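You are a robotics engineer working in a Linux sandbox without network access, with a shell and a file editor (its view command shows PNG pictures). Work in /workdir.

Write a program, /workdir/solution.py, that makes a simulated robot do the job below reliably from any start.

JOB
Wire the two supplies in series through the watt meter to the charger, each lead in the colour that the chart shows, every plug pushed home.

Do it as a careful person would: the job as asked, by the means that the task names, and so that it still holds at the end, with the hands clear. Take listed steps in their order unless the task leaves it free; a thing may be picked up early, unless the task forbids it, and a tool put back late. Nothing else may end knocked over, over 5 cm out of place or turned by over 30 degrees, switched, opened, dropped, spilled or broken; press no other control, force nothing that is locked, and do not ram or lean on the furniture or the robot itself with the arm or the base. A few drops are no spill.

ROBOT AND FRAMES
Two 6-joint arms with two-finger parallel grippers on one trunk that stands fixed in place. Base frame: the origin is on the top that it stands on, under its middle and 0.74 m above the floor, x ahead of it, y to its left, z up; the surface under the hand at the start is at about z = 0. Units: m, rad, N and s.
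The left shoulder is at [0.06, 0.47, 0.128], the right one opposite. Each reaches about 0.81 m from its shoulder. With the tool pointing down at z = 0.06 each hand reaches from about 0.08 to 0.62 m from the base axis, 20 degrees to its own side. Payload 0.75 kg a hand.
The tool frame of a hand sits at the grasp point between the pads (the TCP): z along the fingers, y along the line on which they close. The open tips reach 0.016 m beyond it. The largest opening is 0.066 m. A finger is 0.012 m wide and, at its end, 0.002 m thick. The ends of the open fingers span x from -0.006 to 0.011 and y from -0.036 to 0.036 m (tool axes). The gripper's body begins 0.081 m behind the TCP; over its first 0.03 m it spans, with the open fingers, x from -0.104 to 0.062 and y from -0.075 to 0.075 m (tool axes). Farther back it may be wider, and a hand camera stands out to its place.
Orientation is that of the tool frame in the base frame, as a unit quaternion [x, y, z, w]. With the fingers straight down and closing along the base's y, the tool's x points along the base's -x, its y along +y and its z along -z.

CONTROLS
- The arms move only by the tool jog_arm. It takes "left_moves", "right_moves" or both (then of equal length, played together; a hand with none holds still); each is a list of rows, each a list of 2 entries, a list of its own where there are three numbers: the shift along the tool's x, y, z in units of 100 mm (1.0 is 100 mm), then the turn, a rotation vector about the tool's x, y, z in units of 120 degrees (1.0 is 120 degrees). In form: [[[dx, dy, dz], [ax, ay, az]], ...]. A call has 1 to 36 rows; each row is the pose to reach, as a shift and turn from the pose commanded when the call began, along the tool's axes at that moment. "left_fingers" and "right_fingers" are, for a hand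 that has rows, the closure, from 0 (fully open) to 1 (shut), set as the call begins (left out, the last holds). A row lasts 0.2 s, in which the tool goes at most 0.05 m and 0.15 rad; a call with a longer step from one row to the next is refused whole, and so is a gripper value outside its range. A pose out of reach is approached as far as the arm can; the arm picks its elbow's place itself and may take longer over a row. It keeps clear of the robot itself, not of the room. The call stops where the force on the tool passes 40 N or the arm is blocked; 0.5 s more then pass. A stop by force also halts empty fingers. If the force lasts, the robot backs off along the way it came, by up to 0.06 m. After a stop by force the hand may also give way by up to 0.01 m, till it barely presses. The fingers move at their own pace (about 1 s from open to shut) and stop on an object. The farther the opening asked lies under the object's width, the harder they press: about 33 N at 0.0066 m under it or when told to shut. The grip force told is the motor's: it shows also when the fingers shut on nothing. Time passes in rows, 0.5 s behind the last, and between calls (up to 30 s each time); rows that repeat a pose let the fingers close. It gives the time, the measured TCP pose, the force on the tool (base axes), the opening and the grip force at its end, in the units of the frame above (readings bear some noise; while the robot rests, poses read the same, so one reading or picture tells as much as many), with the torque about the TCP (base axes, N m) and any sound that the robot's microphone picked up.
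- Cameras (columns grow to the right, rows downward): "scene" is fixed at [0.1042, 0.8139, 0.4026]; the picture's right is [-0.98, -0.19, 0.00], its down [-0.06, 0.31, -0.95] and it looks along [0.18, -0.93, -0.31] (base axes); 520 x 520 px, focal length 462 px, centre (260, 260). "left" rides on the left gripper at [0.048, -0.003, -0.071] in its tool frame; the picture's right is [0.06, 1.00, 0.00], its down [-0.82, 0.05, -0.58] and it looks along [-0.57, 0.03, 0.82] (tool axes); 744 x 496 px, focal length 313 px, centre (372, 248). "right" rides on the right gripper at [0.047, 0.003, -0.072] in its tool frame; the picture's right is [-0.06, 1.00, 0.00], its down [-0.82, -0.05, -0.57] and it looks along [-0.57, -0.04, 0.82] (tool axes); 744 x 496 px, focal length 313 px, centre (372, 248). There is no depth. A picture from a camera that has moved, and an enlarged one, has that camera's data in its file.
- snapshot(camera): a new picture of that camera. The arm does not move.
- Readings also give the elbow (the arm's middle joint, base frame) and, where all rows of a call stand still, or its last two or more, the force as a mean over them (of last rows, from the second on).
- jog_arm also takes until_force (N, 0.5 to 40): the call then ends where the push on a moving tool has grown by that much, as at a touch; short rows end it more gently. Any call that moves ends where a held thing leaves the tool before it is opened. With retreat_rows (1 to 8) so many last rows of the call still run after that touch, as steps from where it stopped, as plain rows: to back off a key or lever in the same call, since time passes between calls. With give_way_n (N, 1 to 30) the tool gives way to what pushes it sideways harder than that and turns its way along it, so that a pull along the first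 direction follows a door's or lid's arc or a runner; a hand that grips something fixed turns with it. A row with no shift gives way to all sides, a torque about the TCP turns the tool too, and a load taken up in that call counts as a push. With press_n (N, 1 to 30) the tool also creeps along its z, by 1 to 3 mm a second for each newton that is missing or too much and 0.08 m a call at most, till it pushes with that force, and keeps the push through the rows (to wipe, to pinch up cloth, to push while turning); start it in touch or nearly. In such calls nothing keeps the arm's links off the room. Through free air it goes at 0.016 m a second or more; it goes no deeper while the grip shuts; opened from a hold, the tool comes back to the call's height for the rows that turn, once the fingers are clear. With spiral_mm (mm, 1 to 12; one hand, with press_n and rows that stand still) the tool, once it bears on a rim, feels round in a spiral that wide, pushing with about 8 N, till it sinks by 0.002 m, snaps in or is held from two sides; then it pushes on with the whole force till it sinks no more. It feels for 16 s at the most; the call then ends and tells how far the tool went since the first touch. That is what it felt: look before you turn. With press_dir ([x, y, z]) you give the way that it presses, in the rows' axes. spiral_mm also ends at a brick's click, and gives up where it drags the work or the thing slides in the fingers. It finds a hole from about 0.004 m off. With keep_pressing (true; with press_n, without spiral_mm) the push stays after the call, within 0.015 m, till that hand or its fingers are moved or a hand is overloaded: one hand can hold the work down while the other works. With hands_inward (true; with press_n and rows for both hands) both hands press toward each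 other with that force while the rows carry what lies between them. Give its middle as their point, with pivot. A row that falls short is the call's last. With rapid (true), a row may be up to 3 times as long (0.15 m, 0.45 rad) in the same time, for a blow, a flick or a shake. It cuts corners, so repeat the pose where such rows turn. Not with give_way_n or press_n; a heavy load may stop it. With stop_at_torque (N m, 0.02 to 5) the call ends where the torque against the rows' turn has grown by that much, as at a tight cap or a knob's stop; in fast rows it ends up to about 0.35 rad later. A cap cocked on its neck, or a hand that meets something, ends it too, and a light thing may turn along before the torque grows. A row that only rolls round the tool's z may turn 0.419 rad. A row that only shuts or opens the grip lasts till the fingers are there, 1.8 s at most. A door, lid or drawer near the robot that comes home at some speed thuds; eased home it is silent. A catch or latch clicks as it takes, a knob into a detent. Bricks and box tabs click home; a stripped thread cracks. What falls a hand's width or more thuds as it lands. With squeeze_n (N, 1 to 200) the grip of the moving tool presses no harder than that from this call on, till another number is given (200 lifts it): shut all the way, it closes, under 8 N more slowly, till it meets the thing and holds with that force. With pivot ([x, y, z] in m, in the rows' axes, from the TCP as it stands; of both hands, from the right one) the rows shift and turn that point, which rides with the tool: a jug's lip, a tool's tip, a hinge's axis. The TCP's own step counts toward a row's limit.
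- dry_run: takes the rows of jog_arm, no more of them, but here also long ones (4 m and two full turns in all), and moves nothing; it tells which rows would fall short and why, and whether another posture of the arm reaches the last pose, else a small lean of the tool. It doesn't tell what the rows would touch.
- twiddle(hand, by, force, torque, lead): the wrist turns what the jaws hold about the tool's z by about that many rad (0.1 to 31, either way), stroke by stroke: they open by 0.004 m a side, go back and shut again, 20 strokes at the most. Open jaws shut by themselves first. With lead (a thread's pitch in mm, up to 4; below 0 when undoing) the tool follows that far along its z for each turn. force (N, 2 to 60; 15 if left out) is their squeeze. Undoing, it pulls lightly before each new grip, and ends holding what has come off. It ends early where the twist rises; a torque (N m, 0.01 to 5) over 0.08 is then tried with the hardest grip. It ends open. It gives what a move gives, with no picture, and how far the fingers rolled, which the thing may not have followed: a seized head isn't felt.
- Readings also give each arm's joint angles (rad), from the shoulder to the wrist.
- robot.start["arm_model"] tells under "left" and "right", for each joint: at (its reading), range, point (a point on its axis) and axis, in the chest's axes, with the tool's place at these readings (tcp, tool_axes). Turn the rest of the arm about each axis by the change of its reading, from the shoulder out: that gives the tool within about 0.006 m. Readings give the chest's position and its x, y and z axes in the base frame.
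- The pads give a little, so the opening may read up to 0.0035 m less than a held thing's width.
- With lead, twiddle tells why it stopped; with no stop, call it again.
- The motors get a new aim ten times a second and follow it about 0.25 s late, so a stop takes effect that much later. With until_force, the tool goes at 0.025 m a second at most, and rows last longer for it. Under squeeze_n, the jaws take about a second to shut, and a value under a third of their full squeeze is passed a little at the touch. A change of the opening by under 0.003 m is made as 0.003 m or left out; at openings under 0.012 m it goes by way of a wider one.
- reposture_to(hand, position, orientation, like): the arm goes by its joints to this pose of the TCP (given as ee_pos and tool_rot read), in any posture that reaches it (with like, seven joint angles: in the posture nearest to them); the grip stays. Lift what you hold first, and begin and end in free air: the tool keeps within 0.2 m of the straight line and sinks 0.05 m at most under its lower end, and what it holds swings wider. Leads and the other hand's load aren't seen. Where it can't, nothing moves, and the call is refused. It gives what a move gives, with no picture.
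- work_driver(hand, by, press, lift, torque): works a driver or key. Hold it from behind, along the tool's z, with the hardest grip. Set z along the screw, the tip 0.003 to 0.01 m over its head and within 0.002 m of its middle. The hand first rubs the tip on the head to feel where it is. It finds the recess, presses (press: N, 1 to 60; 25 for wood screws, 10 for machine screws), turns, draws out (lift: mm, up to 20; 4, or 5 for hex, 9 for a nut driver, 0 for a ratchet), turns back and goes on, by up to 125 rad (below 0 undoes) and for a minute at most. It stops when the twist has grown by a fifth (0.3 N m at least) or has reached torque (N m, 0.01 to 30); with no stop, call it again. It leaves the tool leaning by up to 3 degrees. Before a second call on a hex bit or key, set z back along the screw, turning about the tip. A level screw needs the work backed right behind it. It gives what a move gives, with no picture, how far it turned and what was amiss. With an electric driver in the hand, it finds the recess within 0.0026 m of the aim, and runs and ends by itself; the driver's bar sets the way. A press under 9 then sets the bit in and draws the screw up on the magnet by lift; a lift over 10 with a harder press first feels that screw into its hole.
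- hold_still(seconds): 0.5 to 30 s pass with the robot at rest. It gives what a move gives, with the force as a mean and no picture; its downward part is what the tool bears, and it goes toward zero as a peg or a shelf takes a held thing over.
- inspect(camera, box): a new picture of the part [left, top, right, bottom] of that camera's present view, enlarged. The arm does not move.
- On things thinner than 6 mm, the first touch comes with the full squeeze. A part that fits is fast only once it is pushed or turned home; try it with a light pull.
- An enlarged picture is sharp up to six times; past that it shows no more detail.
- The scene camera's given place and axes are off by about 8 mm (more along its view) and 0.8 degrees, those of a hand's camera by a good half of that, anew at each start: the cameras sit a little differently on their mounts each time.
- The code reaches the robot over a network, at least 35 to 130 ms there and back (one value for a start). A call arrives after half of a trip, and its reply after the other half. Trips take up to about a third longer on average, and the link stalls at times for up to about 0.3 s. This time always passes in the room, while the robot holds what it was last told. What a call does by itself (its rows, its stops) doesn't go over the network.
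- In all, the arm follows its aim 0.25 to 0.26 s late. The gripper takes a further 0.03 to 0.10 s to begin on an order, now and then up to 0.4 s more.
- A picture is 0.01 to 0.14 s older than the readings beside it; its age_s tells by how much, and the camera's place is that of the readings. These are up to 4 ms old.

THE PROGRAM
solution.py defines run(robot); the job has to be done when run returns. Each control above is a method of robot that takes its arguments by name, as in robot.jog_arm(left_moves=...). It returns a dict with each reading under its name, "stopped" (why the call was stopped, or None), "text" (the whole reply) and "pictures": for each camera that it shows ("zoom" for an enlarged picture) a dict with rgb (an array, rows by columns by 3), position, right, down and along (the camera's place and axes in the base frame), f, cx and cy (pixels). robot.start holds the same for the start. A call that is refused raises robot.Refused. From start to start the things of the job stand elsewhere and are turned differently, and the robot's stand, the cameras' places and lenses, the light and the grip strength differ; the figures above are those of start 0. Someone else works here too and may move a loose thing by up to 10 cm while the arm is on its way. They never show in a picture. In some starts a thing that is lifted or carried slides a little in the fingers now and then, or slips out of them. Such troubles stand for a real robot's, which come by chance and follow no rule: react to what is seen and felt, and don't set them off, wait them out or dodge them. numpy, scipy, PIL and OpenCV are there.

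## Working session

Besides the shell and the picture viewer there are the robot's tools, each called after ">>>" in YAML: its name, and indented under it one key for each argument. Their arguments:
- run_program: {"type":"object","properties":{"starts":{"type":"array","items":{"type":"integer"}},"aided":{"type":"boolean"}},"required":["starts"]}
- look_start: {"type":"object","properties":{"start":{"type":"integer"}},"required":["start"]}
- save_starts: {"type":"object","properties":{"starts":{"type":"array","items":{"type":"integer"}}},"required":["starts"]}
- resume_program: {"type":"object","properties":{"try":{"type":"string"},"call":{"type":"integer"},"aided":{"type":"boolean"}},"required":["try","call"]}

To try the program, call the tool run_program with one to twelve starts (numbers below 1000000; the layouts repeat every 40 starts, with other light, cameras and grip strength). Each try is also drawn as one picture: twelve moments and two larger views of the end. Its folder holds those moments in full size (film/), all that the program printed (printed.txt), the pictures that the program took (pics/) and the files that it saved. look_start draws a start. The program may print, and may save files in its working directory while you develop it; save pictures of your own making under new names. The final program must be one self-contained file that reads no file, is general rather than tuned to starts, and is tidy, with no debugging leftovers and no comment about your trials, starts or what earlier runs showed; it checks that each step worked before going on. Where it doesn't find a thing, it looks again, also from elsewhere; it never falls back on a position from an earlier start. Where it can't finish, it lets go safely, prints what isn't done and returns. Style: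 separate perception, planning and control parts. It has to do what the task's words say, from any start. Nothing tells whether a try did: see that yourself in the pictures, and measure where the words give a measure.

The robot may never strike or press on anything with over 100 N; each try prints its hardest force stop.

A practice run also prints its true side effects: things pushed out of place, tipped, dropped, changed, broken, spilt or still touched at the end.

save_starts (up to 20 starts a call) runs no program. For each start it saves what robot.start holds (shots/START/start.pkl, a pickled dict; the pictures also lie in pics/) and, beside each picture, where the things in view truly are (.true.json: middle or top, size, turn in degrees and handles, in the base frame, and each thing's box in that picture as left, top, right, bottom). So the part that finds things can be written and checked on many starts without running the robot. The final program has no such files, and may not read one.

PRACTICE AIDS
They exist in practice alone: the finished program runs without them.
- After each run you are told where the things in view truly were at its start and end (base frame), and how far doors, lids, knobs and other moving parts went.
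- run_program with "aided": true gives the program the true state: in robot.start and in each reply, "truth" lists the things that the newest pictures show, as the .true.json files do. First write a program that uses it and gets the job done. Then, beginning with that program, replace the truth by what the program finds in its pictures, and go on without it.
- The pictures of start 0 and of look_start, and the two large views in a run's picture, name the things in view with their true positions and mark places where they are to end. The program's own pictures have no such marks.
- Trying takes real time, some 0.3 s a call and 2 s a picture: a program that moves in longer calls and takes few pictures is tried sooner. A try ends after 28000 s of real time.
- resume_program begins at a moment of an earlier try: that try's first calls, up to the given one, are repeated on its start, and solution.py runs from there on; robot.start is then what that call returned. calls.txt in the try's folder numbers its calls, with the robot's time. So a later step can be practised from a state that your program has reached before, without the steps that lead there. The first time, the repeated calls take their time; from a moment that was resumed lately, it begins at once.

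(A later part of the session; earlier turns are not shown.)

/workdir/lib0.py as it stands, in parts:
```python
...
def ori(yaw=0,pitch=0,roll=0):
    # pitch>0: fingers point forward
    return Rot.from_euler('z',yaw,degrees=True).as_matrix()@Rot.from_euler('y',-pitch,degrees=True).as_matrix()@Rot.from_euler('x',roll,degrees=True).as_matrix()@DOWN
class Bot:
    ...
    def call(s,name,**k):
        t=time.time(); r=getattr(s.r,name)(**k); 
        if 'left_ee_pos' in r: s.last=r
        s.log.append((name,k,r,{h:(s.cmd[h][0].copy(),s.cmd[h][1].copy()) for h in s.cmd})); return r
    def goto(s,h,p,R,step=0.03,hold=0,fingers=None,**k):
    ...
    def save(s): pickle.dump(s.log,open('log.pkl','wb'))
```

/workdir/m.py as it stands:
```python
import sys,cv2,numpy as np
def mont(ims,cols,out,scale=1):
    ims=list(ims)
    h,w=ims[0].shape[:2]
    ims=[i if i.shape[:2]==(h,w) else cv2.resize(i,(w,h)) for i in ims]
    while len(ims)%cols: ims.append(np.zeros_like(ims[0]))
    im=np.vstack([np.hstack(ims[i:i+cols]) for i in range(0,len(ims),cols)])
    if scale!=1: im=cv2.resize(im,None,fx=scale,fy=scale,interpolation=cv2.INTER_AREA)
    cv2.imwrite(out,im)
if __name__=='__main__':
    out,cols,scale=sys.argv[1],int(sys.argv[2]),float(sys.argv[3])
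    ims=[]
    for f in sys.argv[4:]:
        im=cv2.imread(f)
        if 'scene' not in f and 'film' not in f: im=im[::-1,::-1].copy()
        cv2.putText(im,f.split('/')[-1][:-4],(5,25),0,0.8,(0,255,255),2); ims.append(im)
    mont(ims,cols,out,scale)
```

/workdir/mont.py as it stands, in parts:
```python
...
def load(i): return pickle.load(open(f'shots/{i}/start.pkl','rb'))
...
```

>>> run_program:
  starts: [0]
  aided: true

```text
start 0: the program ran to its end; ended at 55 s after 96 calls; force stops 0; side effects: pw yellow0 a is still touched; picture: runs/005_start0/film.png
truly, at the start (base frame, m): yellow lead middle [0.201, 0.079, 0.004]; yellow banana plug middle [0.279, 0.15, 0.007], turned -65.0 degrees; yellow banana plug middle [0.306, 0.095, 0.007], turned -64.0 degrees; black lead middle [0.111, 0.238, 0.003]; black banana plug middle [0.213, 0.269, 0.007], turned -90.0 degrees; black banana plug middle [0.213, 0.207, 0.007], turned -90.0 degrees; red lead middle [0.22, -0.107, 0.003]; red banana plug middle [0.324, -0.084, 0.007], turned -94.0 degrees; red banana plug middle [0.32, -0.146, 0.007], turned -94.0 degrees; black lead middle [0.191, 0.023, 0.004]; black banana plug middle [0.298, 0.028, 0.007], turned -103.0 degrees; black banana plug middle [0.282, -0.032, 0.007], turned -104.0 degrees; red lead middle [0.15, -0.267, 0.003]; red banana plug middle [0.242, -0.215, 0.007], turned -77.0 degrees; red banana plug middle [0.256, -0.275, 0.007], turned -77.0 degrees; charging rig middle [0.467, 0.022, 0.043], turned -90.0 degrees
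truly, at the end (base frame, m): yellow lead middle [0.232, 0.158, 0.016]; yellow banana plug middle [0.327, 0.236, 0.04], turned -87.0 degrees; yellow banana plug middle [0.33, 0.074, 0.007], turned -108.0 degrees; black lead middle [0.111, 0.238, 0.003]; black banana plug middle [0.213, 0.269, 0.007], turned -90.0 degrees; black banana plug middle [0.213, 0.207, 0.007], turned -90.0 degrees; red lead middle [0.22, -0.107, 0.003]; black lead middle [0.205, 0.064, 0.004]; black banana plug middle [0.303, 0.054, 0.007], turned -124.0 degrees; black banana plug middle [0.279, -0.031, 0.007], turned -127.0 degrees; red lead middle [0.15, -0.267, 0.003]; red banana plug middle [0.242, -0.215, 0.007], turned -77.0 degrees; red banana plug middle [0.256, -0.275, 0.007], turned -77.0 degrees; charging rig middle [0.467, 0.022, 0.043], turned -90.0 degrees; wiring chart middle [0.616, 0.016, 0.162], turned -89.0 degrees
0.066 None
right t=33.3 cmd [ 0.27 -0.15  0.13] err mm [-1.4  3.8 -2.4] deg [-0.3 -0.  -0.1] F [2.5, 7.0, 0.3] open 0.066 None
right t=34.8 cmd [ 0.27 -0.25  0.13] err mm [-1.5  3.2  0.3] deg [ 0.1 -0.  -0.1] F [2.5, 5.4, 1.7] open 0.066 None
right t=36.2 cmd [ 0.27 -0.15  0.13] err mm [-1.7 -4.3 -1.2] deg [-0.1 -0.1 -0.4] F [-1.8, -7.1, -1.2] open 0.066 None
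right t=37.9 cmd [ 0.27 -0.05  0.13] err mm [ 2.4 -5.3 -1.2] deg [-0.3 -0.  -0.4] F [-1.4, -8.6, -1.3] open 0.066 None
right t=40.4 cmd [ 0.25 -0.3   0.22] err mm [ 0.3  1.2 -0.2] deg [ 0.2 -0.3  0. ] F [3.7, 5.7, 1.8] open 0.066 None
left t=42.4 cmd [0.2627 0.1424 0.08  ] err mm [ 2.9  3.9 -1.8] deg [-0.1  0.1  0.2] F [-1.1, 6.2, 0.4] open 0.04 None
left t=43.4 cmd [0.2627 0.1424 0.04  ] err mm [ 5.4 -1.3  2.5] deg [-0.6 -0.6  0.4] F [1.2, 0.2, 2.4] open 0.04 None
left t=44.2 cmd [0.2627 0.1424 0.025 ] err mm [ 4.4 -2.9  2. ] deg [-0.7 -0.6  0.4] F [0.5, -0.8, 1.5] open 0.04 None
left t=45.1 cmd [0.2627 0.1424 0.021 ] err mm [ 4.3 -2.4  2.7] deg [-0.6 -0.6  0.4] F [1.0, -0.8, 2.6] open 0.04 None
left t=45.8 cmd [0.2627 0.1424 0.018 ] err mm [ 3.9 -2.3  4. ] deg [-0.6 -0.6  0.4] F [2.2, -0.8, 2.8] open 0.04 None
left t=46.6 cmd [0.2627 0.1424 0.015 ] err mm [ 3.6 -2.2  5.4] deg [-0.5 -0.5  0.3] F [-0.9, 1.1, 4.9] open 0.0401 None
left t=47.4 cmd [0.2627 0.1424 0.012 ] err mm [ 3.7 -2.4  8.4] deg [-0.4 -0.7  0.2] F [-1.7, 2.9, 10.6] open 0.0407 None
left t=49.2 cmd [0.2627 0.1424 0.014 ] err mm [1.8 0.9 6.2] deg [ 0.3 -0.6  0.3] F [-2.3, 3.3, 9.9] open 0.0119 None
left t=50.2 cmd [0.2627 0.1424 0.05  ] err mm [ 0.1  2.5 -6.6] deg [ 0.8 -0.3  0.4] F [-0.5, -0.1, -4.1] open 0.0118 None
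[{'name': 'yellow banana plug', 'centre': [0.276, 0.155, 0.03], 'size': [0.013, 0.013, 0.055], 'yaw': -62.0, 'tilt': 90, 'foot_top_z': [0.024, 0.037]}, {'name': 'yellow banana plug', 'centre': [0.306, 0.095, 0.007], 'size': [0.013, 0.013, 0.055], 'yaw': -64.0, 'tilt': 90, 'foot_top_z': [0.0, 0.013]}]
left t=51.6 cmd [0.31  0.235 0.055] err mm [ 1.2 -0.5 -1.5] deg [-0.   0.1  0.6] F [2.4, -5.1, -2.9] open 0.0118 None
[{'name': 'yellow banana plug', 'centre': [0.327, 0.236, 0.04], 'size': [0.013, 0.013, 0.055], 'yaw': -87.0, 'tilt': 90, 'foot_top_z': [0.034, 0.047]}, {'name': 'yellow banana plug', 'centre': [0.33, 0.074, 0.007], 'size': [0.013, 0.013, 0.055], 'yaw': -106.0, 'tilt': 90, 'foot_top_z': [0.0, 0.013]}]
right t=54.8 cmd [0.3 0.  0.1] err mm [-0.2 -6.7 -0.5] deg [-0.8 -0.1 -0.7] F [-2.7, -6.7, 0.8] open 0.066 None
```

```bash
cd /workdir; ls runs/005_start0/pics/*.png | tail -13 | xargs -n1 basename | tr '\n' ' '; python3 m.py tmp/a.png 3 0.85 $(ls runs/005_start0/pics/*.png | tail -10 | sed -n '1p;3p;4p;5p;7,10p')
```

```text
077_zoom.png 079_right.png 080_zoom.png 084_left.png 086_left.png 088_left.png 094_left.png 096_left.png 098_left.png 101_left.png 102_zoom.png 104_right.png 105_zoom.png 
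```

View /workdir/tmp/a.png

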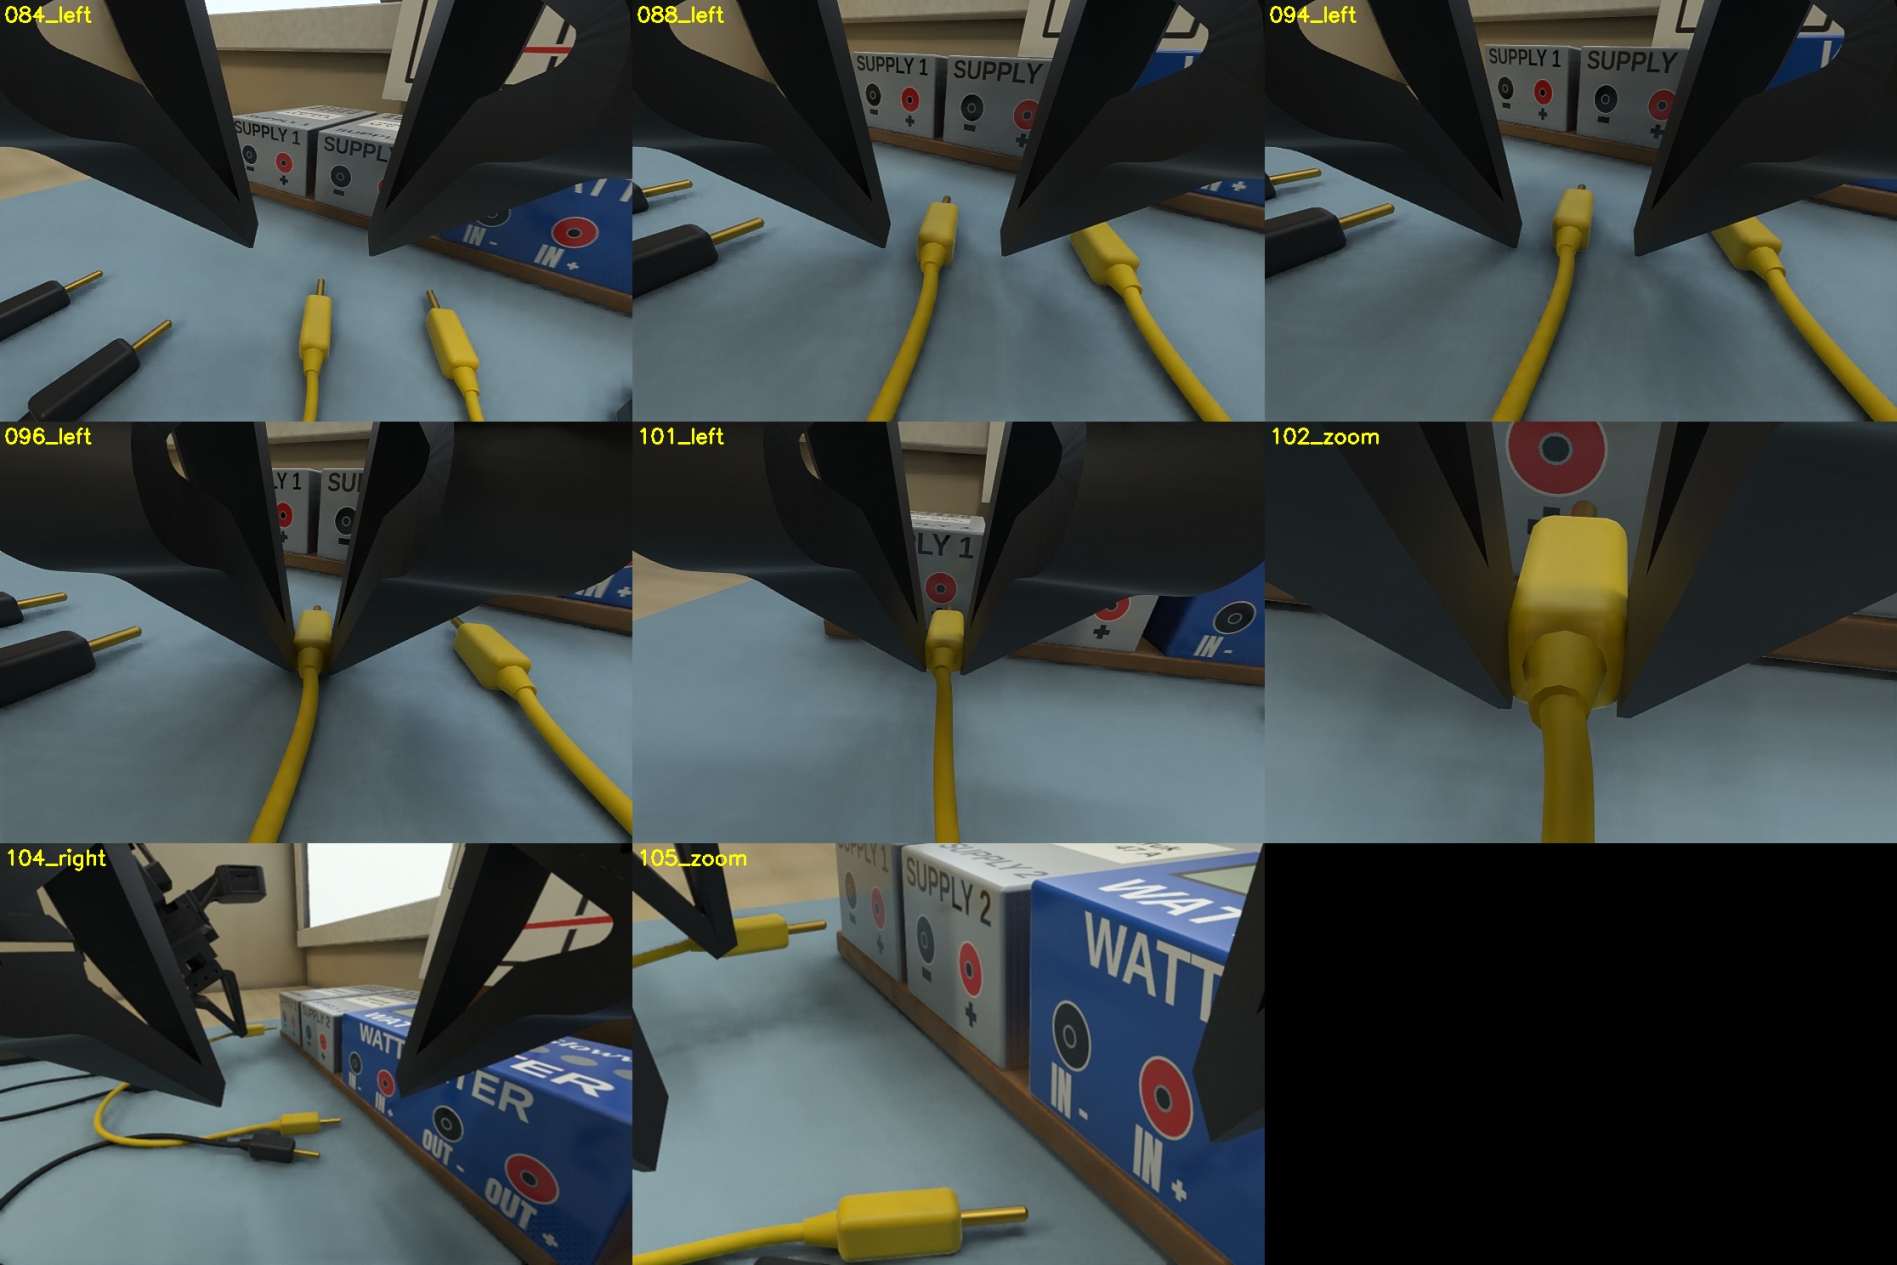

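```bash
cd /workdir; cat > geo1.py <<'EOF'
import pickle,numpy as np,cv2
from m import mont
L=pickle.load(open('runs/005_start0/log.pkl','rb'))
pics=[]
for n,k,r,c in L:
    for cam,p in r.get('pictures',{}).items(): pics.append((k['camera'],n,p))
def proj(p,P):
    d=P-p['position']; z=d@p['along']
    return np.stack([p['cx']+p['f']*(d@p['right'])/z,p['cy']+p['f']*(d@p['down'])/z],-1),z
if __name__=='__main__':
    ys=np.arange(0.34,-0.30,-0.0004); zs=np.arange(0.095,-0.005,-0.0004)
    Y,Z=np.meshgrid(ys,zs); P=np.stack([np.full_like(Y,0.387),Y,Z],-1)
    out=[]
    for i in (4,16,28,40):
        p=pics[i][2]; uv,z=proj(p,P)
        im=cv2.remap(p['rgb'],uv[...,0].astype('f4'),uv[...,1].astype('f4'),cv2.INTER_LINEAR)[...,::-1].copy()
        for y in np.arange(-0.3,0.34,0.05): 
            x=int((0.34-y)/0.0004); cv2.line(im,(x,0),(x,15),(0,255,255)); cv2.putText(im,'%.2f'%y,(x,30),0,0.5,(0,255,255))
        out.append(im)
    mont(out,1,'tmp/a.png')
    print({k:v for k,v in pics[1][2].items() if k!='rgb'},{k:v for k,v in pics[0][2].items() if k!='rgb'})
EOF
python3 geo1.py
```

```text
{'position': array([0.2413, 0.2935, 0.105 ]), 'right': array([-0.045 ,  0.9983, -0.0373]), 'down': array([0.3387, 0.0503, 0.9395]), 'along': array([ 0.9398,  0.0296, -0.3404]), 'f': 775.2, 'cx': 372.0, 'cy': 292.6, 'age_s': 0.017} {'position': array([0.2411, 0.2932, 0.1052]), 'right': array([-0.0476,  0.9982, -0.037 ]), 'down': array([0.34  , 0.051 , 0.9391]), 'along': array([ 0.9392,  0.0321, -0.3418]), 'f': 312.6, 'cx': 372.0, 'cy': 248.0, 'age_s': 0.023}
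```

View /workdir/tmp/a.png

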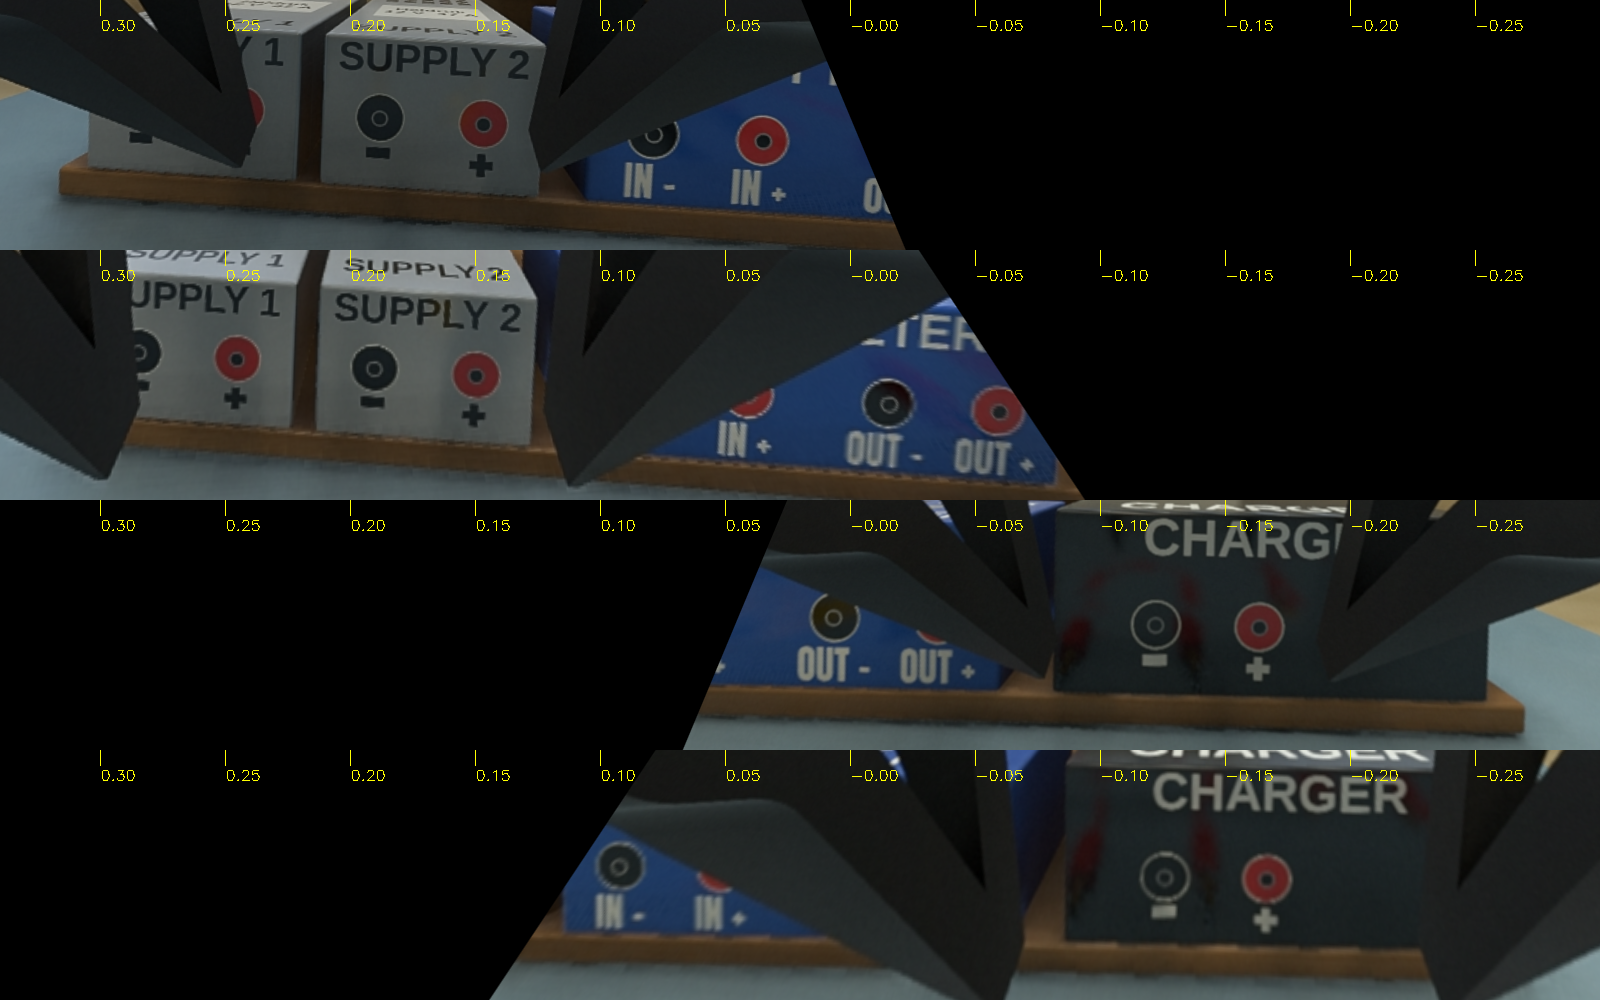

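```bash
cd /workdir; cat > geo2.py <<'EOF'
import pickle,numpy as np,cv2
from scipy.optimize import least_squares
from scipy.spatial.transform import Rotation as Rot
from scipy.sparse import lil_matrix
from m import mont
from geo1 import pics,proj
pics=pics[:48]
# SIFT on rectified images, planar bundle adjustment
res=0.0003
ys=np.arange(0.35,-0.31,-res); zs=np.arange(0.105,-0.015,-res)
Y,Z=np.meshgrid(ys,zs); P=np.stack([np.full_like(Y,0.387),Y,Z],-1)
def rect(p):
    uv,z=proj(p,P); uv[z<0.02]=-9
    return cv2.remap(p['rgb'],uv[...,0].astype('f4')-.5,uv[...,1].astype('f4')-.5,cv2.INTER_CUBIC),uv
sift=cv2.SIFT_create(contrastThreshold=0.02)
F=[]
for cam,n,p in pics:
    im,uv=rect(p); g=cv2.cvtColor(im,cv2.COLOR_RGB2GRAY)
    ok=cv2.erode(((uv[...,0]>0)&(uv[...,0]<743)&(uv[...,1]>0)&(uv[...,1]<495)).astype('u1'),np.ones((15,15)))
    kp,d=sift.detectAndCompute(g,ok)
    pt=np.array([k.pt for k in kp]); W=np.stack([np.full(len(pt),0.387),0.35-pt[:,0]*res,0.105-pt[:,1]*res],-1)
    F.append((W,proj(p,W)[0],d))
M=[]
for i in range(48):
    for j in range(i+1,48):
        D=np.sqrt(np.maximum(0,(F[i][2]**2).sum(1)[:,None]+(F[j][2]**2).sum(1)[None]-2*F[i][2]@F[j][2].T))
        D[np.linalg.norm(F[i][0][:,None]-F[j][0][None],axis=2)>0.028]=1e4
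        a=D.argmin(1); s=np.sort(D,1); ok=(s[:,0]<0.7*s[:,1])&(s[:,0]<220)
        ii=np.nonzero(ok)[0]; jj=a[ii]
        if len(ii)<10: continue
        H,inl=cv2.findHomography(F[i][0][ii,1:]*1000,F[j][0][jj,1:]*1000,cv2.RANSAC,0.4)
        if H is None: continue
        inl=inl.ravel()>0
        if inl.sum()>=10 and not(pics[i][1]!=pics[j][1] and j==i+1 and i%2==0): M.append((i,j,F[i][1][ii[inl]][:40],F[j][1][jj[inl]][:40]))
print(len(M))
def camof(p,x):
    R=Rot.from_rotvec(x[:3]).as_matrix(); q=dict(p); q['position']=p['position']+x[3:]
    for k in('right','down','along'): q[k]=R@p[k]
    return q
def back(p,uv):
    d=p['along']+((uv[:,0]-p['cx'])/p['f'])[:,None]*p['right']+((uv[:,1]-p['cy'])/p['f'])[:,None]*p['down']
    return p['position']+d*((0.387-p['position'][0])/d[:,0])[:,None]
def f(x):
    x=x.reshape(-1,6); C=[camof(p[2],a) for p,a in zip(pics,x)]
    r=[((back(C[i],a)-back(C[j],b))[:,1:]/0.0002).ravel() for i,j,a,b in M]
    r.append((x/[.06,.06,.06,.02,.02,.02]).ravel()); r.append(((x[::2]-x[1::2])/[.003,.003,.003,.0005,.0005,.0005]).ravel())
    return np.concatenate(r)
n=sum(2*len(m[2]) for m in M); S=lil_matrix((n+288+144,288),dtype=int); k=0
for i,j,a,b in M:
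    S[k:k+2*len(a),6*i:6*i+6]=1; S[k:k+2*len(a),6*j:6*j+6]=1; k+=2*len(a)
for i in range(288): S[n+i,i]=1
for i in range(24):
    for a in range(6): S[n+288+6*i+a,12*i+a]=1; S[n+288+6*i+a,12*i+6+a]=1
from scipy.optimize._numdiff import approx_derivative,group_columns
x=np.zeros(288); S=S.tocsc(); g=group_columns(S)
for it in range(14):
    r=f(x); w=1/np.sqrt(1+r**2/ (4 if it>3 else 1e4)); w[n:]=1
    J=approx_derivative(f,x,method='2-point',abs_step=1e-6,sparsity=(S,g)).multiply(w[:,None]).tocsr()
    x=x-np.linalg.solve((J.T@J).toarray(),J.T@(r*w))
print(np.median(abs(r[:n])))
x=x.reshape(-1,6); C=[camof(p[2],a) for p,a in zip(pics,x)]
for i in range(0,48,2): print(pics[i][0],np.round(pics[i][2]['position'],3),np.round(np.degrees(x[i,:3]),1),np.round(x[i,3:]*1000,1))
pickle.dump(C,open('tmp/C.pkl','wb'))
st=[]
for c in C[1::2]:
    im,uv=rect(c); ok=((uv[...,0]>1)&(uv[...,0]<742)&(uv[...,1]>1)&(uv[...,1]<494)); im=im.astype('f4'); im[~ok]=np.nan; st.append(im.astype('f2'))
st=np.array(st); mos=np.zeros(st.shape[1:],'u1')
for r0 in range(0,len(mos),20):
    s=np.sort(st[:,r0:r0+20].astype('f4'),0); cnt=(~np.isnan(s)).sum(0); idx=np.clip((cnt*0.75).astype(int),0,len(s)-1)
    mos[r0:r0+20]=np.nan_to_num(np.take_along_axis(s,idx[None],0)[0])
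cv2.imwrite('tmp/mos.png',mos[...,::-1])
EOF
time python3 geo2.py
```

```text
547
0.0031982378212447315
left [0.241 0.293 0.105] [-0.  0.  0.] [ 145.8 -271.6   36.9]
left [0.241 0.239 0.107] [ 0. -0.  0.] [ 145.7 -217.4   35.5]
left [0.24  0.177 0.107] [ 0.1 -0.  -0. ] [ 146.6 -155.1   35. ]
left [0.24  0.12  0.105] [-0.1 -0.   0. ] [147.  -99.1  37.1]
left [0.243 0.059 0.106] [0.1 0.  0. ] [144.1 -37.8  36.1]
left [ 0.246 -0.003  0.106] [-0.1 -0.   0.1] [141.4  24.2  36.2]
left [ 0.21  -0.013  0.167] [-0.1 -0.   0.1] [176.8  34.1 -24.7]
left [0.209 0.083 0.176] [-0.2 -0.   0.1] [177.6 -61.4 -33.9]
left [0.201 0.192 0.179] [-0.3 -0.   0.2] [ 185.8 -171.   -36.9]
left [0.204 0.325 0.18 ] [-0.  0. -0.] [ 183.  -303.   -37.7]
left [0.205 0.23  0.179] [-0.2  0.1  0.1] [ 181.5 -208.5  -36.6]
left [0.206 0.133 0.179] [-0.2  0.1  0.1] [ 180.5 -111.2  -36.6]
right [ 0.24  -0.248  0.111] [ 0. -0.  0.] [146.3 268.7  31. ]
right [ 0.237 -0.194  0.108] [ 0.1 -0.   0. ] [149.4 215.6  34.2]
right [ 0.239 -0.132  0.109] [ 0. -0. -0.] [148.1 153.   33.1]
right [ 0.24  -0.071  0.108] [ 0.1 -0.  -0.2] [146.6  92.1  34.5]
right [ 0.24  -0.011  0.108] [ 0.1  0.  -0.1] [146.6  32.5  34.5]
right [0.24  0.05  0.107] [ 0.3 -0.   0. ] [147.2 -28.3  35.2]
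right [0.204 0.033 0.169] [-0.1  0.   0. ] [182.7 -11.8 -26.7]
right [ 0.203 -0.068  0.175] [ 0.  0. -0.] [184.   89.3 -33.3]
right [ 0.198 -0.144  0.179] [ 0.1 -0.  -0.1] [189.1 165.3 -36.7]
right [ 0.203 -0.275  0.181] [ 0.1 -0.   0. ] [183.7 295.9 -39.3]
right [ 0.203 -0.181  0.18 ] [ 0.1  0.  -0.1] [183.8 202.2 -37.9]
right [ 0.207 -0.082  0.181] [ 0.2  0.  -0.1] [180.1 103.  -38.8]
real	0m47.904s
user	1m6.672s
sys	0m1.660s
```

View /workdir/tmp/mos.png

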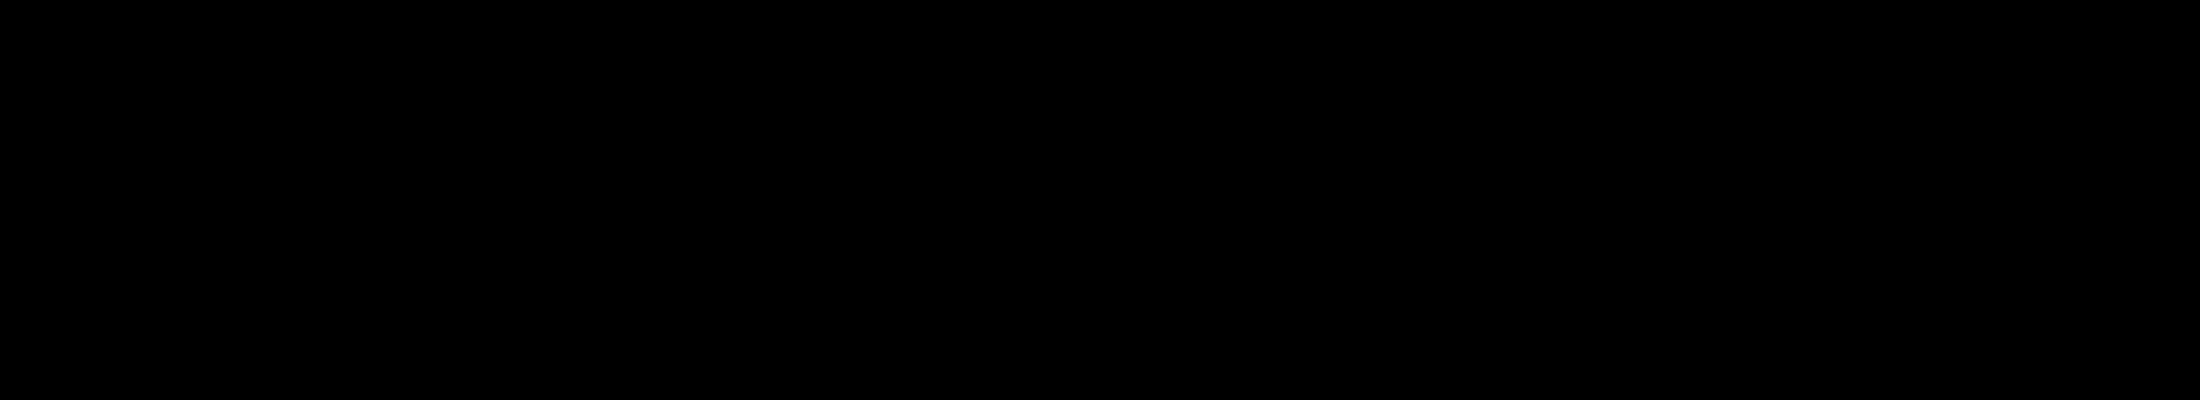

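```bash
cd /workdir; python3 - <<'EOF'
s=open('geo2.py').read()
s=s.replace("r=[((back(C[i],a)-back(C[j],b))[:,1:]/0.0002).ravel() for i,j,a,b in M]","r=[((proj(C[j],back(C[i],a))[0]-b-proj(C[i],back(C[j],b))[0]+a)/1.5).ravel() for i,j,a,b in M]")
open('geo2.py','w').write(s)
EOF
time python3 geo2.py
```

```text
547
0.2056795086625319
left [0.241 0.293 0.105] [-1.3  1.1  2.3] [4.7 4.7 6.4]
left [0.241 0.239 0.107] [-1.2  1.2  2.1] [4.7 4.7 4.6]
left [0.24  0.177 0.107] [-1.2  1.5  2.1] [4.8 4.7 3.7]
left [0.24  0.12  0.105] [-1.1  1.6  2. ] [5.1 4.2 2.4]
left [0.243 0.059 0.106] [-1.1  1.6  1.9] [5.2 3.9 1.1]
left [ 0.246 -0.003  0.106] [-1.1  1.8  1.6] [5.7 3.4 0.2]
left [ 0.21  -0.013  0.167] [-0.9  1.4  1.7] [5.2 1.7 1.3]
left [0.209 0.083 0.176] [-0.9  1.3  1.9] [4.5 1.8 3.5]
left [0.201 0.192 0.179] [-1.1  1.5  2.1] [3.4 1.9 5.5]
left [0.204 0.325 0.18 ] [-1.2  1.2  2.1] [2.7 2.2 8.1]
left [0.205 0.23  0.179] [-1.1  1.7  2.1] [2.4 2.1 6.2]
left [0.206 0.133 0.179] [-1.   1.9  2. ] [2.6 1.7 4.4]
right [ 0.24  -0.248  0.111] [ 0.5 -0.2 -0.1] [ 2.2 -5.2 -7.4]
right [ 0.237 -0.194  0.108] [ 0.2  0.2 -0.1] [ 3.1 -4.3 -5.8]
right [ 0.239 -0.132  0.109] [ 0.1  0.3 -0.1] [ 3.9 -3.6 -5.1]
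right [ 0.24  -0.071  0.108] [0.  0.2 0.1] [ 4.3 -3.3 -4.8]
right [ 0.24  -0.011  0.108] [-0.   0.5  0.3] [ 4.9 -2.4 -3.8]
right [0.24  0.05  0.107] [-0.1  0.7  0.6] [ 5.7 -1.9 -3.1]
right [0.204 0.033 0.169] [0.1 0.9 1. ] [ 3.   0.5 -1.6]
right [ 0.203 -0.068  0.175] [0.3 0.8 0.6] [ 2.3 -0.1 -1.8]
right [ 0.198 -0.144  0.179] [0.5 0.5 0.4] [ 2.5 -2.9 -3.1]
right [ 0.203 -0.275  0.181] [1.2 0.4 0.4] [ 3.5 -4.9 -4.1]
right [ 0.203 -0.181  0.18 ] [0.8 0.4 0.4] [ 3.7 -4.8 -3.1]
right [ 0.207 -0.082  0.181] [0.7 0.5 0.6] [ 5.  -4.  -2.5]
real	1m1.476s
user	1m20.873s
sys	0m1.049s
```

View /workdir/tmp/mos.png

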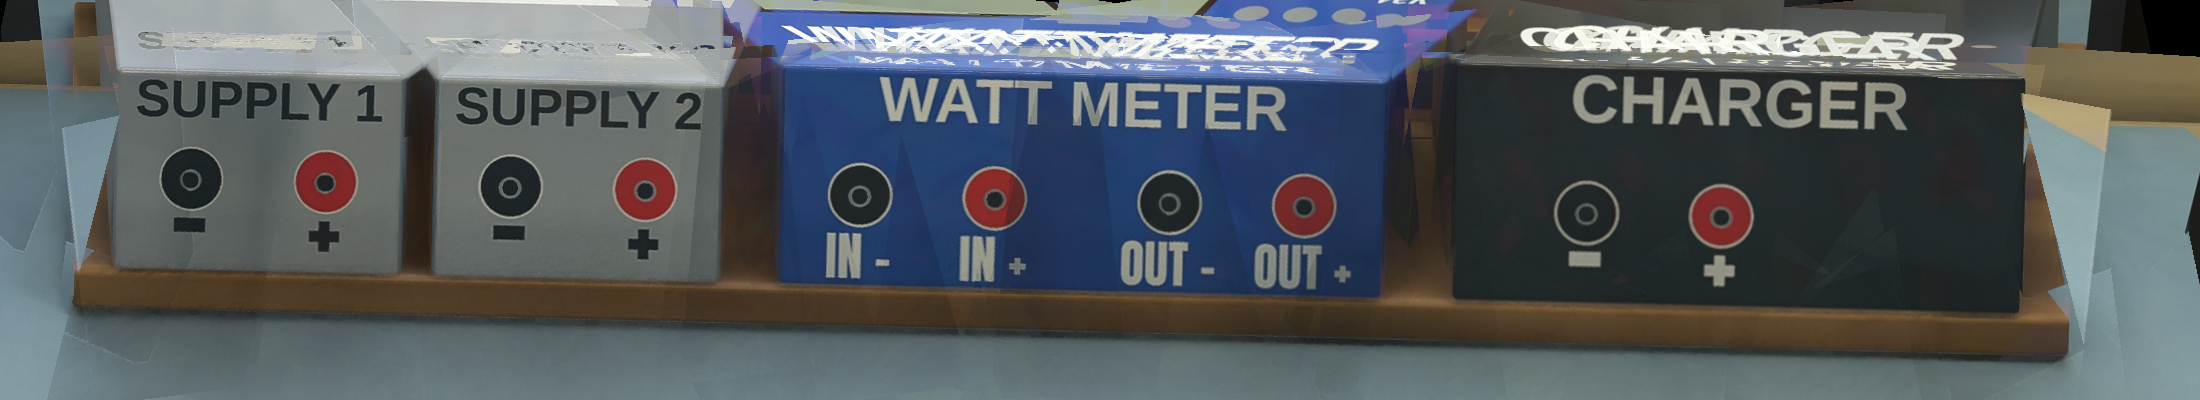

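```bash
cd /workdir; cat > geo3.py <<'EOF'
import cv2,numpy as np
from scipy.ndimage import map_coordinates
im=cv2.imread('tmp/mos.png')[...,::-1].astype('f4'); g=im[...,1]
C0=[(191,180),(325,183),(510,187),(645,190),(860,195),(994,199),(1169,202),(1304,206),(1586,213),(1721,216)]
a=np.linspace(0,2*np.pi,72,endpoint=False); out=[]
for c in C0:
    c=np.array(c,float)
    for it in range(3):
        r=np.arange(6,14,.1); v=map_coordinates(g,[c[1]+np.outer(np.sin(a),r),c[0]+np.outer(np.cos(a),r)],order=3)
        rr=r[v.argmax(1)]; x=np.linalg.lstsq(np.c_[np.cos(a),np.sin(a),np.ones(72)],rr,rcond=None)[0]; c+=x[:2]
    r=np.arange(0,40,.1); v=map_coordinates(g,[c[1]+np.outer(np.sin(a),r),c[0]+np.outer(np.cos(a),r)],order=3).mean(0)
    out.append(c); k=np.arange(280,360); print(np.round(c,2),round(x[2],2),r[k[v[k].argmax()]], np.round(v[::10][[5,7,8,9,10,11,12,13,20,28,29,30,31,32,33,34,36]]).astype(int))
out=np.array(out); d=np.linalg.norm(out-out[0],axis=1); s=40/np.mean(d[1::2]-d[::2]); print(s,d*s); print(np.polyfit(out[:,0],out[:,1],1), out[:,1]-np.polyval(np.polyfit(out[:,0],out[:,1],1),out[:,0]))
ang=np.degrees(np.arctan(np.polyfit(out[:,0],out[:,1],1)[0])); M=cv2.getRotationMatrix2D(tuple(out[0]),ang,1); R=cv2.warpAffine(im,M,im.shape[1::-1])
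for name,x0,x1 in (('S',230,280),('W',1040,1100),('C',1850,1950)):
    p=R[:,x0:x1].mean(1); e=np.linalg.norm(np.gradient(p,axis=0),axis=1); pk=[i for i in range(2,len(e)-2) if e[i]>e[i-1] and e[i]>=e[i+1] and e[i]>3.5]
    print(name,[round((out[0][1]-i)*s,1) for i in pk])
p=R[135:142].mean(0); e=np.linalg.norm(np.gradient(p,axis=0),axis=1); print([round((i-out[0][0])*s,1) for i in range(2,len(e)-2) if e[i]>e[i-1] and e[i]>=e[i+1] and e[i]>6])
EOF
python3 geo3.py
```

```text
[189.92 179.54] 9.33 32.2 [ 33  31  59  97  90  52  32  32  33  36  60  86 105 119 113 101 101]
[324.77 182.75] 9.36 32.0 [ 33  32  51  91  85  53  40  39  39  41  61  92 115 125 117 107 107]
[509.84 187.41] 9.35 32.0 [ 36  35  77 113 109  78  39  36  37  39  66 100 125 138 127 113 112]
[645.37 190.77] 9.43 32.2 [ 37  43  69 101  99  69  49  42  42  48  73 100 118 130 125 114 113]
[859.23 195.78] 9.29 31.200000000000003 [ 37  40  81 110 106  80  41  37  37  42  74 110 135 122  91  62  61]
[994.93 199.33] 9.47 31.0 [ 37  42  67  93  92  66  49  44  41  52  76 100 113 103  84  64  57]
[1168.6   203.54] 9.17 31.0 [ 36  44  76 101  90  64  43  36  37  50  78 109 124 111  87  65  59]
[1303.36  206.46] 9.31 30.900000000000002 [ 36  42  66  86  83  64  46  41  41  48  69 103 119 101  71  55  54]
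[1586.3   213.62] 9.52 30.8 [ 37  44  70  91  91  70  44  37  37  51  81 118 127 106  70  45  40]
[1720.13  217.01] 9.4 30.900000000000002 [ 37  48  71  91  89  71  53  44  41  61  84 109 119 103  72  48  40]
0.29635279384406155 [  0.          39.97689951  94.83894563 135.01493134 198.41061228
 238.64117704 290.12376855 330.06817059 413.94624492 453.61839289]
[2.44213944e-02 1.74901995e+02] [-0.00069705 -0.08395388  0.05793863  0.10444188 -0.10994747  0.12559259
  0.09963965 -0.26973864 -0.02331949  0.10004377]
S [np.float64(43.4), np.float64(42.5), np.float64(39.6), np.float64(38.7), np.float64(38.1), np.float64(33.1), np.float64(32.2), np.float64(31.6), np.float64(29.2), np.float64(27.4), np.float64(24.2), np.float64(22.4), np.float64(18.5), np.float64(-26.5), np.float64(-27.7), np.float64(-28.3), np.float64(-29.2), np.float64(-38.4), np.float64(-41.0)]
W [np.float64(52.6), np.float64(50.5), np.float64(49.4), np.float64(47.9), np.float64(47.0), np.float64(45.5), np.float64(44.0), np.float64(42.5), np.float64(41.6), np.float64(39.6), np.float64(38.1), np.float64(37.5), np.float64(35.4), np.float64(33.4), np.float64(22.7), np.float64(-26.2), np.float64(-27.7), np.float64(-28.6), np.float64(-38.1), np.float64(-38.7), np.float64(-40.4), np.float64(-58.8)]
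C [np.float64(51.4), np.float64(49.7), np.float64(48.2), np.float64(47.6), np.float64(47.0), np.float64(45.2), np.float64(43.4), np.float64(41.1), np.float64(38.7), np.float64(34.8), np.float64(32.5), np.float64(29.8), np.float64(27.1), np.float64(-26.2), np.float64(-27.7), np.float64(-29.2), np.float64(-38.1), np.float64(-38.7), np.float64(-40.4), np.float64(-52.9)]
[np.float64(-38.2), np.float64(-37.3), np.float64(-23.1), np.float64(-21.6), np.float64(-2.6), np.float64(-2.0), np.float64(62.0), np.float64(63.7), np.float64(71.1), np.float64(72.0), np.float64(72.9), np.float64(150.6), np.float64(156.8), np.float64(157.4), np.float64(174.0), np.float64(174.6), np.float64(175.5), np.float64(209.5), np.float64(243.0), np.float64(245.7), np.float64(270.9), np.float64(298.7), np.float64(353.6), np.float64(354.5), np.float64(362.5), np.float64(368.7), np.float64(543.5), np.float64(548.9), np.float64(566.4), np.float64(594.2)]
```

```bash
cd /workdir
cat > solution.py <<'EOF'
import sys; sys.path.insert(0,'/workdir')
from lib0 import *
def plug(r,near):
    t=min([t for t in r['truth'] if t['name']=='yellow banana plug'],key=lambda t:np.linalg.norm(np.array(t['centre'])-near))
    print('   plug',t['centre'],t['yaw']+90,t['tilt'],t['foot_top_z']); 
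    a=np.radians(t['yaw']+90); return np.array(t['centre'])+0.0275*np.array([np.cos(a),np.sin(a),0]),a
def run(robot):
    b=Bot(robot)
    b.goto('right',[0.25,-0.3,0.22],ori())
    R=ori(23,15); c=np.array([0.279,0.147,0]); d=np.array([np.cos(np.radians(25)),np.sin(np.radians(25)),0])
    p=c-d*0.006
    b.goto('left',p+[0,0,0.08],R,fingers=0.45); b.call('snapshot',camera='left')
    b.goto('left',p+[0,0,0.04],R); b.call('snapshot',camera='left')
    b.goto('left',p+[0,0,0.016],R); b.call('snapshot',camera='left')
    b.goto('left',p+[0,0,0.016],R,fingers=1,hold=5); b.call('snapshot',camera='left')
    b.goto('left',p+[0,0,0.055],R)
    R=ori(-2,15); b.goto('left',[0.32,0.24,0.052],R)
    S=np.array([0.387,0.022+0.2625-0.04,0.038])
    def align(off):
        for i in range(5):
            r=b.call('snapshot',camera='left'); tip,a=plug(r,S); e=S+off-tip
            if abs(e[1:]).max()<0.0008 and abs(e[0])<0.003: break
            b.goto('left',b.cmd['left'][0]+e,R,hold=2)
        b.call('inspect',camera='left',box=[252,170,492,330])
    align([-0.008,0,0])
    for i in range(13):
        b.goto('left',b.cmd['left'][0]+[0.004,0,0],R); r=b.call('snapshot',camera='left'); plug(r,S)
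        print('   ',[l for l in b.last['text'].split('\n') if not l.startswith(('left','right','chest','time'))], b.last['left_ft_torque'])
        if b.last['stopped']: break
    b.call('inspect',camera='left',box=[252,170,492,330])
    for i in range(10):
        b.goto('left',b.cmd['left'][0]-[0.007,0,0],R); r=b.call('snapshot',camera='left'); plug(r,S)
        if b.last['stopped']: break
    b.save()
EOF
```

```text
(no output)
```

>>> run_program:
  starts: [0]
  aided: true

```text
start 0: the program ran to its end; ended at 35 s after 69 calls; force stops 0; side effects: pw yellow0 a is still touched; picture: runs/006_start0/film.png
truly, at the start (base frame, m): yellow lead middle [0.201, 0.079, 0.004]; yellow banana plug middle [0.279, 0.15, 0.007], turned -65.0 degrees; yellow banana plug middle [0.306, 0.095, 0.007], turned -64.0 degrees; black lead middle [0.111, 0.238, 0.003]; black banana plug middle [0.213, 0.269, 0.007], turned -90.0 degrees; black banana plug middle [0.213, 0.207, 0.007], turned -90.0 degrees; red lead middle [0.22, -0.107, 0.003]; red banana plug middle [0.324, -0.084, 0.007], turned -94.0 degrees; red banana plug middle [0.32, -0.146, 0.007], turned -94.0 degrees; black lead middle [0.191, 0.023, 0.004]; black banana plug middle [0.298, 0.028, 0.007], turned -103.0 degrees; black banana plug middle [0.282, -0.032, 0.007], turned -104.0 degrees; red lead middle [0.15, -0.267, 0.003]; red banana plug middle [0.242, -0.215, 0.007], turned -77.0 degrees; red banana plug middle [0.256, -0.275, 0.007], turned -77.0 degrees; charging rig middle [0.467, 0.022, 0.043], turned -90.0 degrees
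truly, at the end (base frame, m): yellow lead middle [0.239, 0.173, 0.011]; yellow banana plug middle [0.332, 0.243, 0.039], turned -89.0 degrees; yellow banana plug middle [0.332, 0.072, 0.007], turned -123.0 degrees; black lead middle [0.111, 0.238, 0.003]; black banana plug middle [0.213, 0.269, 0.007], turned -90.0 degrees; black banana plug middle [0.213, 0.207, 0.007], turned -90.0 degrees; red lead middle [0.22, -0.107, 0.003]; red banana plug middle [0.324, -0.084, 0.007], turned -94.0 degrees; red banana plug middle [0.32, -0.146, 0.007], turned -94.0 degrees; black lead middle [0.211, 0.087, 0.004]; black banana plug middle [0.311, 0.069, 0.007], turned -126.0 degrees; black banana plug middle [0.271, -0.018, 0.007], turned -136.0 degrees; red lead middle [0.15, -0.267, 0.003]; red banana plug middle [0.242, -0.215, 0.007], turned -77.0 degrees; red banana plug middle [0.256, -0.275, 0.007], turned -77.0 degrees; charging rig middle [0.477, 0.021, 0.043], turned -92.0 degrees
 mm [-37.3  -8.8 -11.1] deg [ 1.5  4.3 -1.6] F [-34.6, 12.5, 4.1] open 0.012 None
   plug [0.352, 0.235, 0.025] 0.0 93 [0.017, 0.033]
    [] [-0.03, -0.12, 0.16]
left t=25.3 cmd [0.3875 0.2451 0.049 ] err mm [-38.   -8.6 -13.4] deg [ 1.7  4.9 -1.8] F [-34.2, 8.9, 0.8] open 0.012 None
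   plug [0.355, 0.235, 0.024] 0.0 97 [0.014, 0.034]
    [] [0.19, 0.29, 0.18]
left t=26.1 cmd [0.3915 0.2451 0.049 ] err mm [-37.2  -9.1 -13.9] deg [ 1.6  4.7 -1.7] F [-30.8, 8.9, 0.4] open 0.0119 None
   plug [0.359, 0.235, 0.024] -1.0 100 [0.012, 0.035]
    [] [0.22, 0.29, 0.19]
left t=26.9 cmd [0.3955 0.2451 0.049 ] err mm [-34.2  -9.9 -12.5] deg [ 1.2  4.4 -1.5] F [-24.0, 6.2, -3.1] open 0.012 None
   plug [0.366, 0.234, 0.026] -1.0 106 [0.012, 0.04]
    [] [0.12, 0.39, 0.2]
left t=27.8 cmd [0.3885 0.2451 0.049 ] err mm [-22.9 -10.1 -10.7] deg [ 0.9  3.7 -0.9] F [-13.1, -2.9, 0.3] open 0.0118 None
   plug [0.37, 0.234, 0.028] 0.0 107 [0.013, 0.043]
left t=28.6 cmd [0.3815 0.2451 0.049 ] err mm [-16.  -10.  -11.2] deg [ 0.7  2.9 -1.2] F [-3.2, -8.3, -4.7] open 0.0118 None
   plug [0.37, 0.234, 0.028] 0.0 108 [0.013, 0.043]
left t=29.5 cmd [0.3745 0.2451 0.049 ] err mm [-8.7 -7.1 -6. ] deg [ 0.4  1.6 -1. ] F [1.4, -6.4, -3.0] open 0.0118 None
   plug [0.37, 0.237, 0.033] 0.0 109 [0.017, 0.048]
left t=30.3 cmd [0.3675 0.2451 0.049 ] err mm [-1.7 -4.3 -2.4] deg [ 0.1  0.6 -0.5] F [6.0, -5.2, -2.6] open 0.0118 None
   plug [0.371, 0.24, 0.037] 0.0 110 [0.021, 0.053]
left t=31.1 cmd [0.3605 0.2451 0.049 ] err mm [ 1.6 -0.7 -3.4] deg [0.  0.5 0.3] F [6.5, -4.3, -1.3] open 0.0118 None
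   plug [0.367, 0.243, 0.036] 1.0 110 [0.02, 0.052]
left t=32.0 cmd [0.3535 0.2451 0.049 ] err mm [ 1.2 -0.7 -2.6] deg [0.  0.5 0.3] F [5.8, -4.7, -2.5] open 0.0118 None
   plug [0.359, 0.243, 0.037] 1.0 111 [0.021, 0.053]
left t=32.9 cmd [0.3465 0.2451 0.049 ] err mm [ 2.1 -1.5 -1. ] deg [-0.1  0.3  0.1] F [6.4, -3.9, -2.7] open 0.0118 None
   plug [0.353, 0.242, 0.038] 1.0 111 [0.022, 0.054]
left t=33.7 cmd [0.3395 0.2451 0.049 ] err mm [ 2.  -2.6  0.2] deg [-0.1  0.3  0. ] F [5.9, -4.0, -2.3] open 0.0118 None
   plug [0.346, 0.241, 0.039] 1.0 111 [0.023, 0.055]
left t=34.5 cmd [0.3325 0.2451 0.049 ] err mm [ 2.2 -1.7 -0.5] deg [0.1 0.4 0.2] F [5.5, -3.3, -1.9] open 0.0118 None
   plug [0.339, 0.242, 0.039] 1.0 111 [0.023, 0.055]
left t=35.4 cmd [0.3255 0.2451 0.049 ] err mm [ 1.8 -0.8 -0.2] deg [0.1 0.3 0.3] F [5.5, -3.5, -2.0] open 0.0118 None
   plug [0.332, 0.243, 0.039] 1.0 111 [0.023, 0.055]
```

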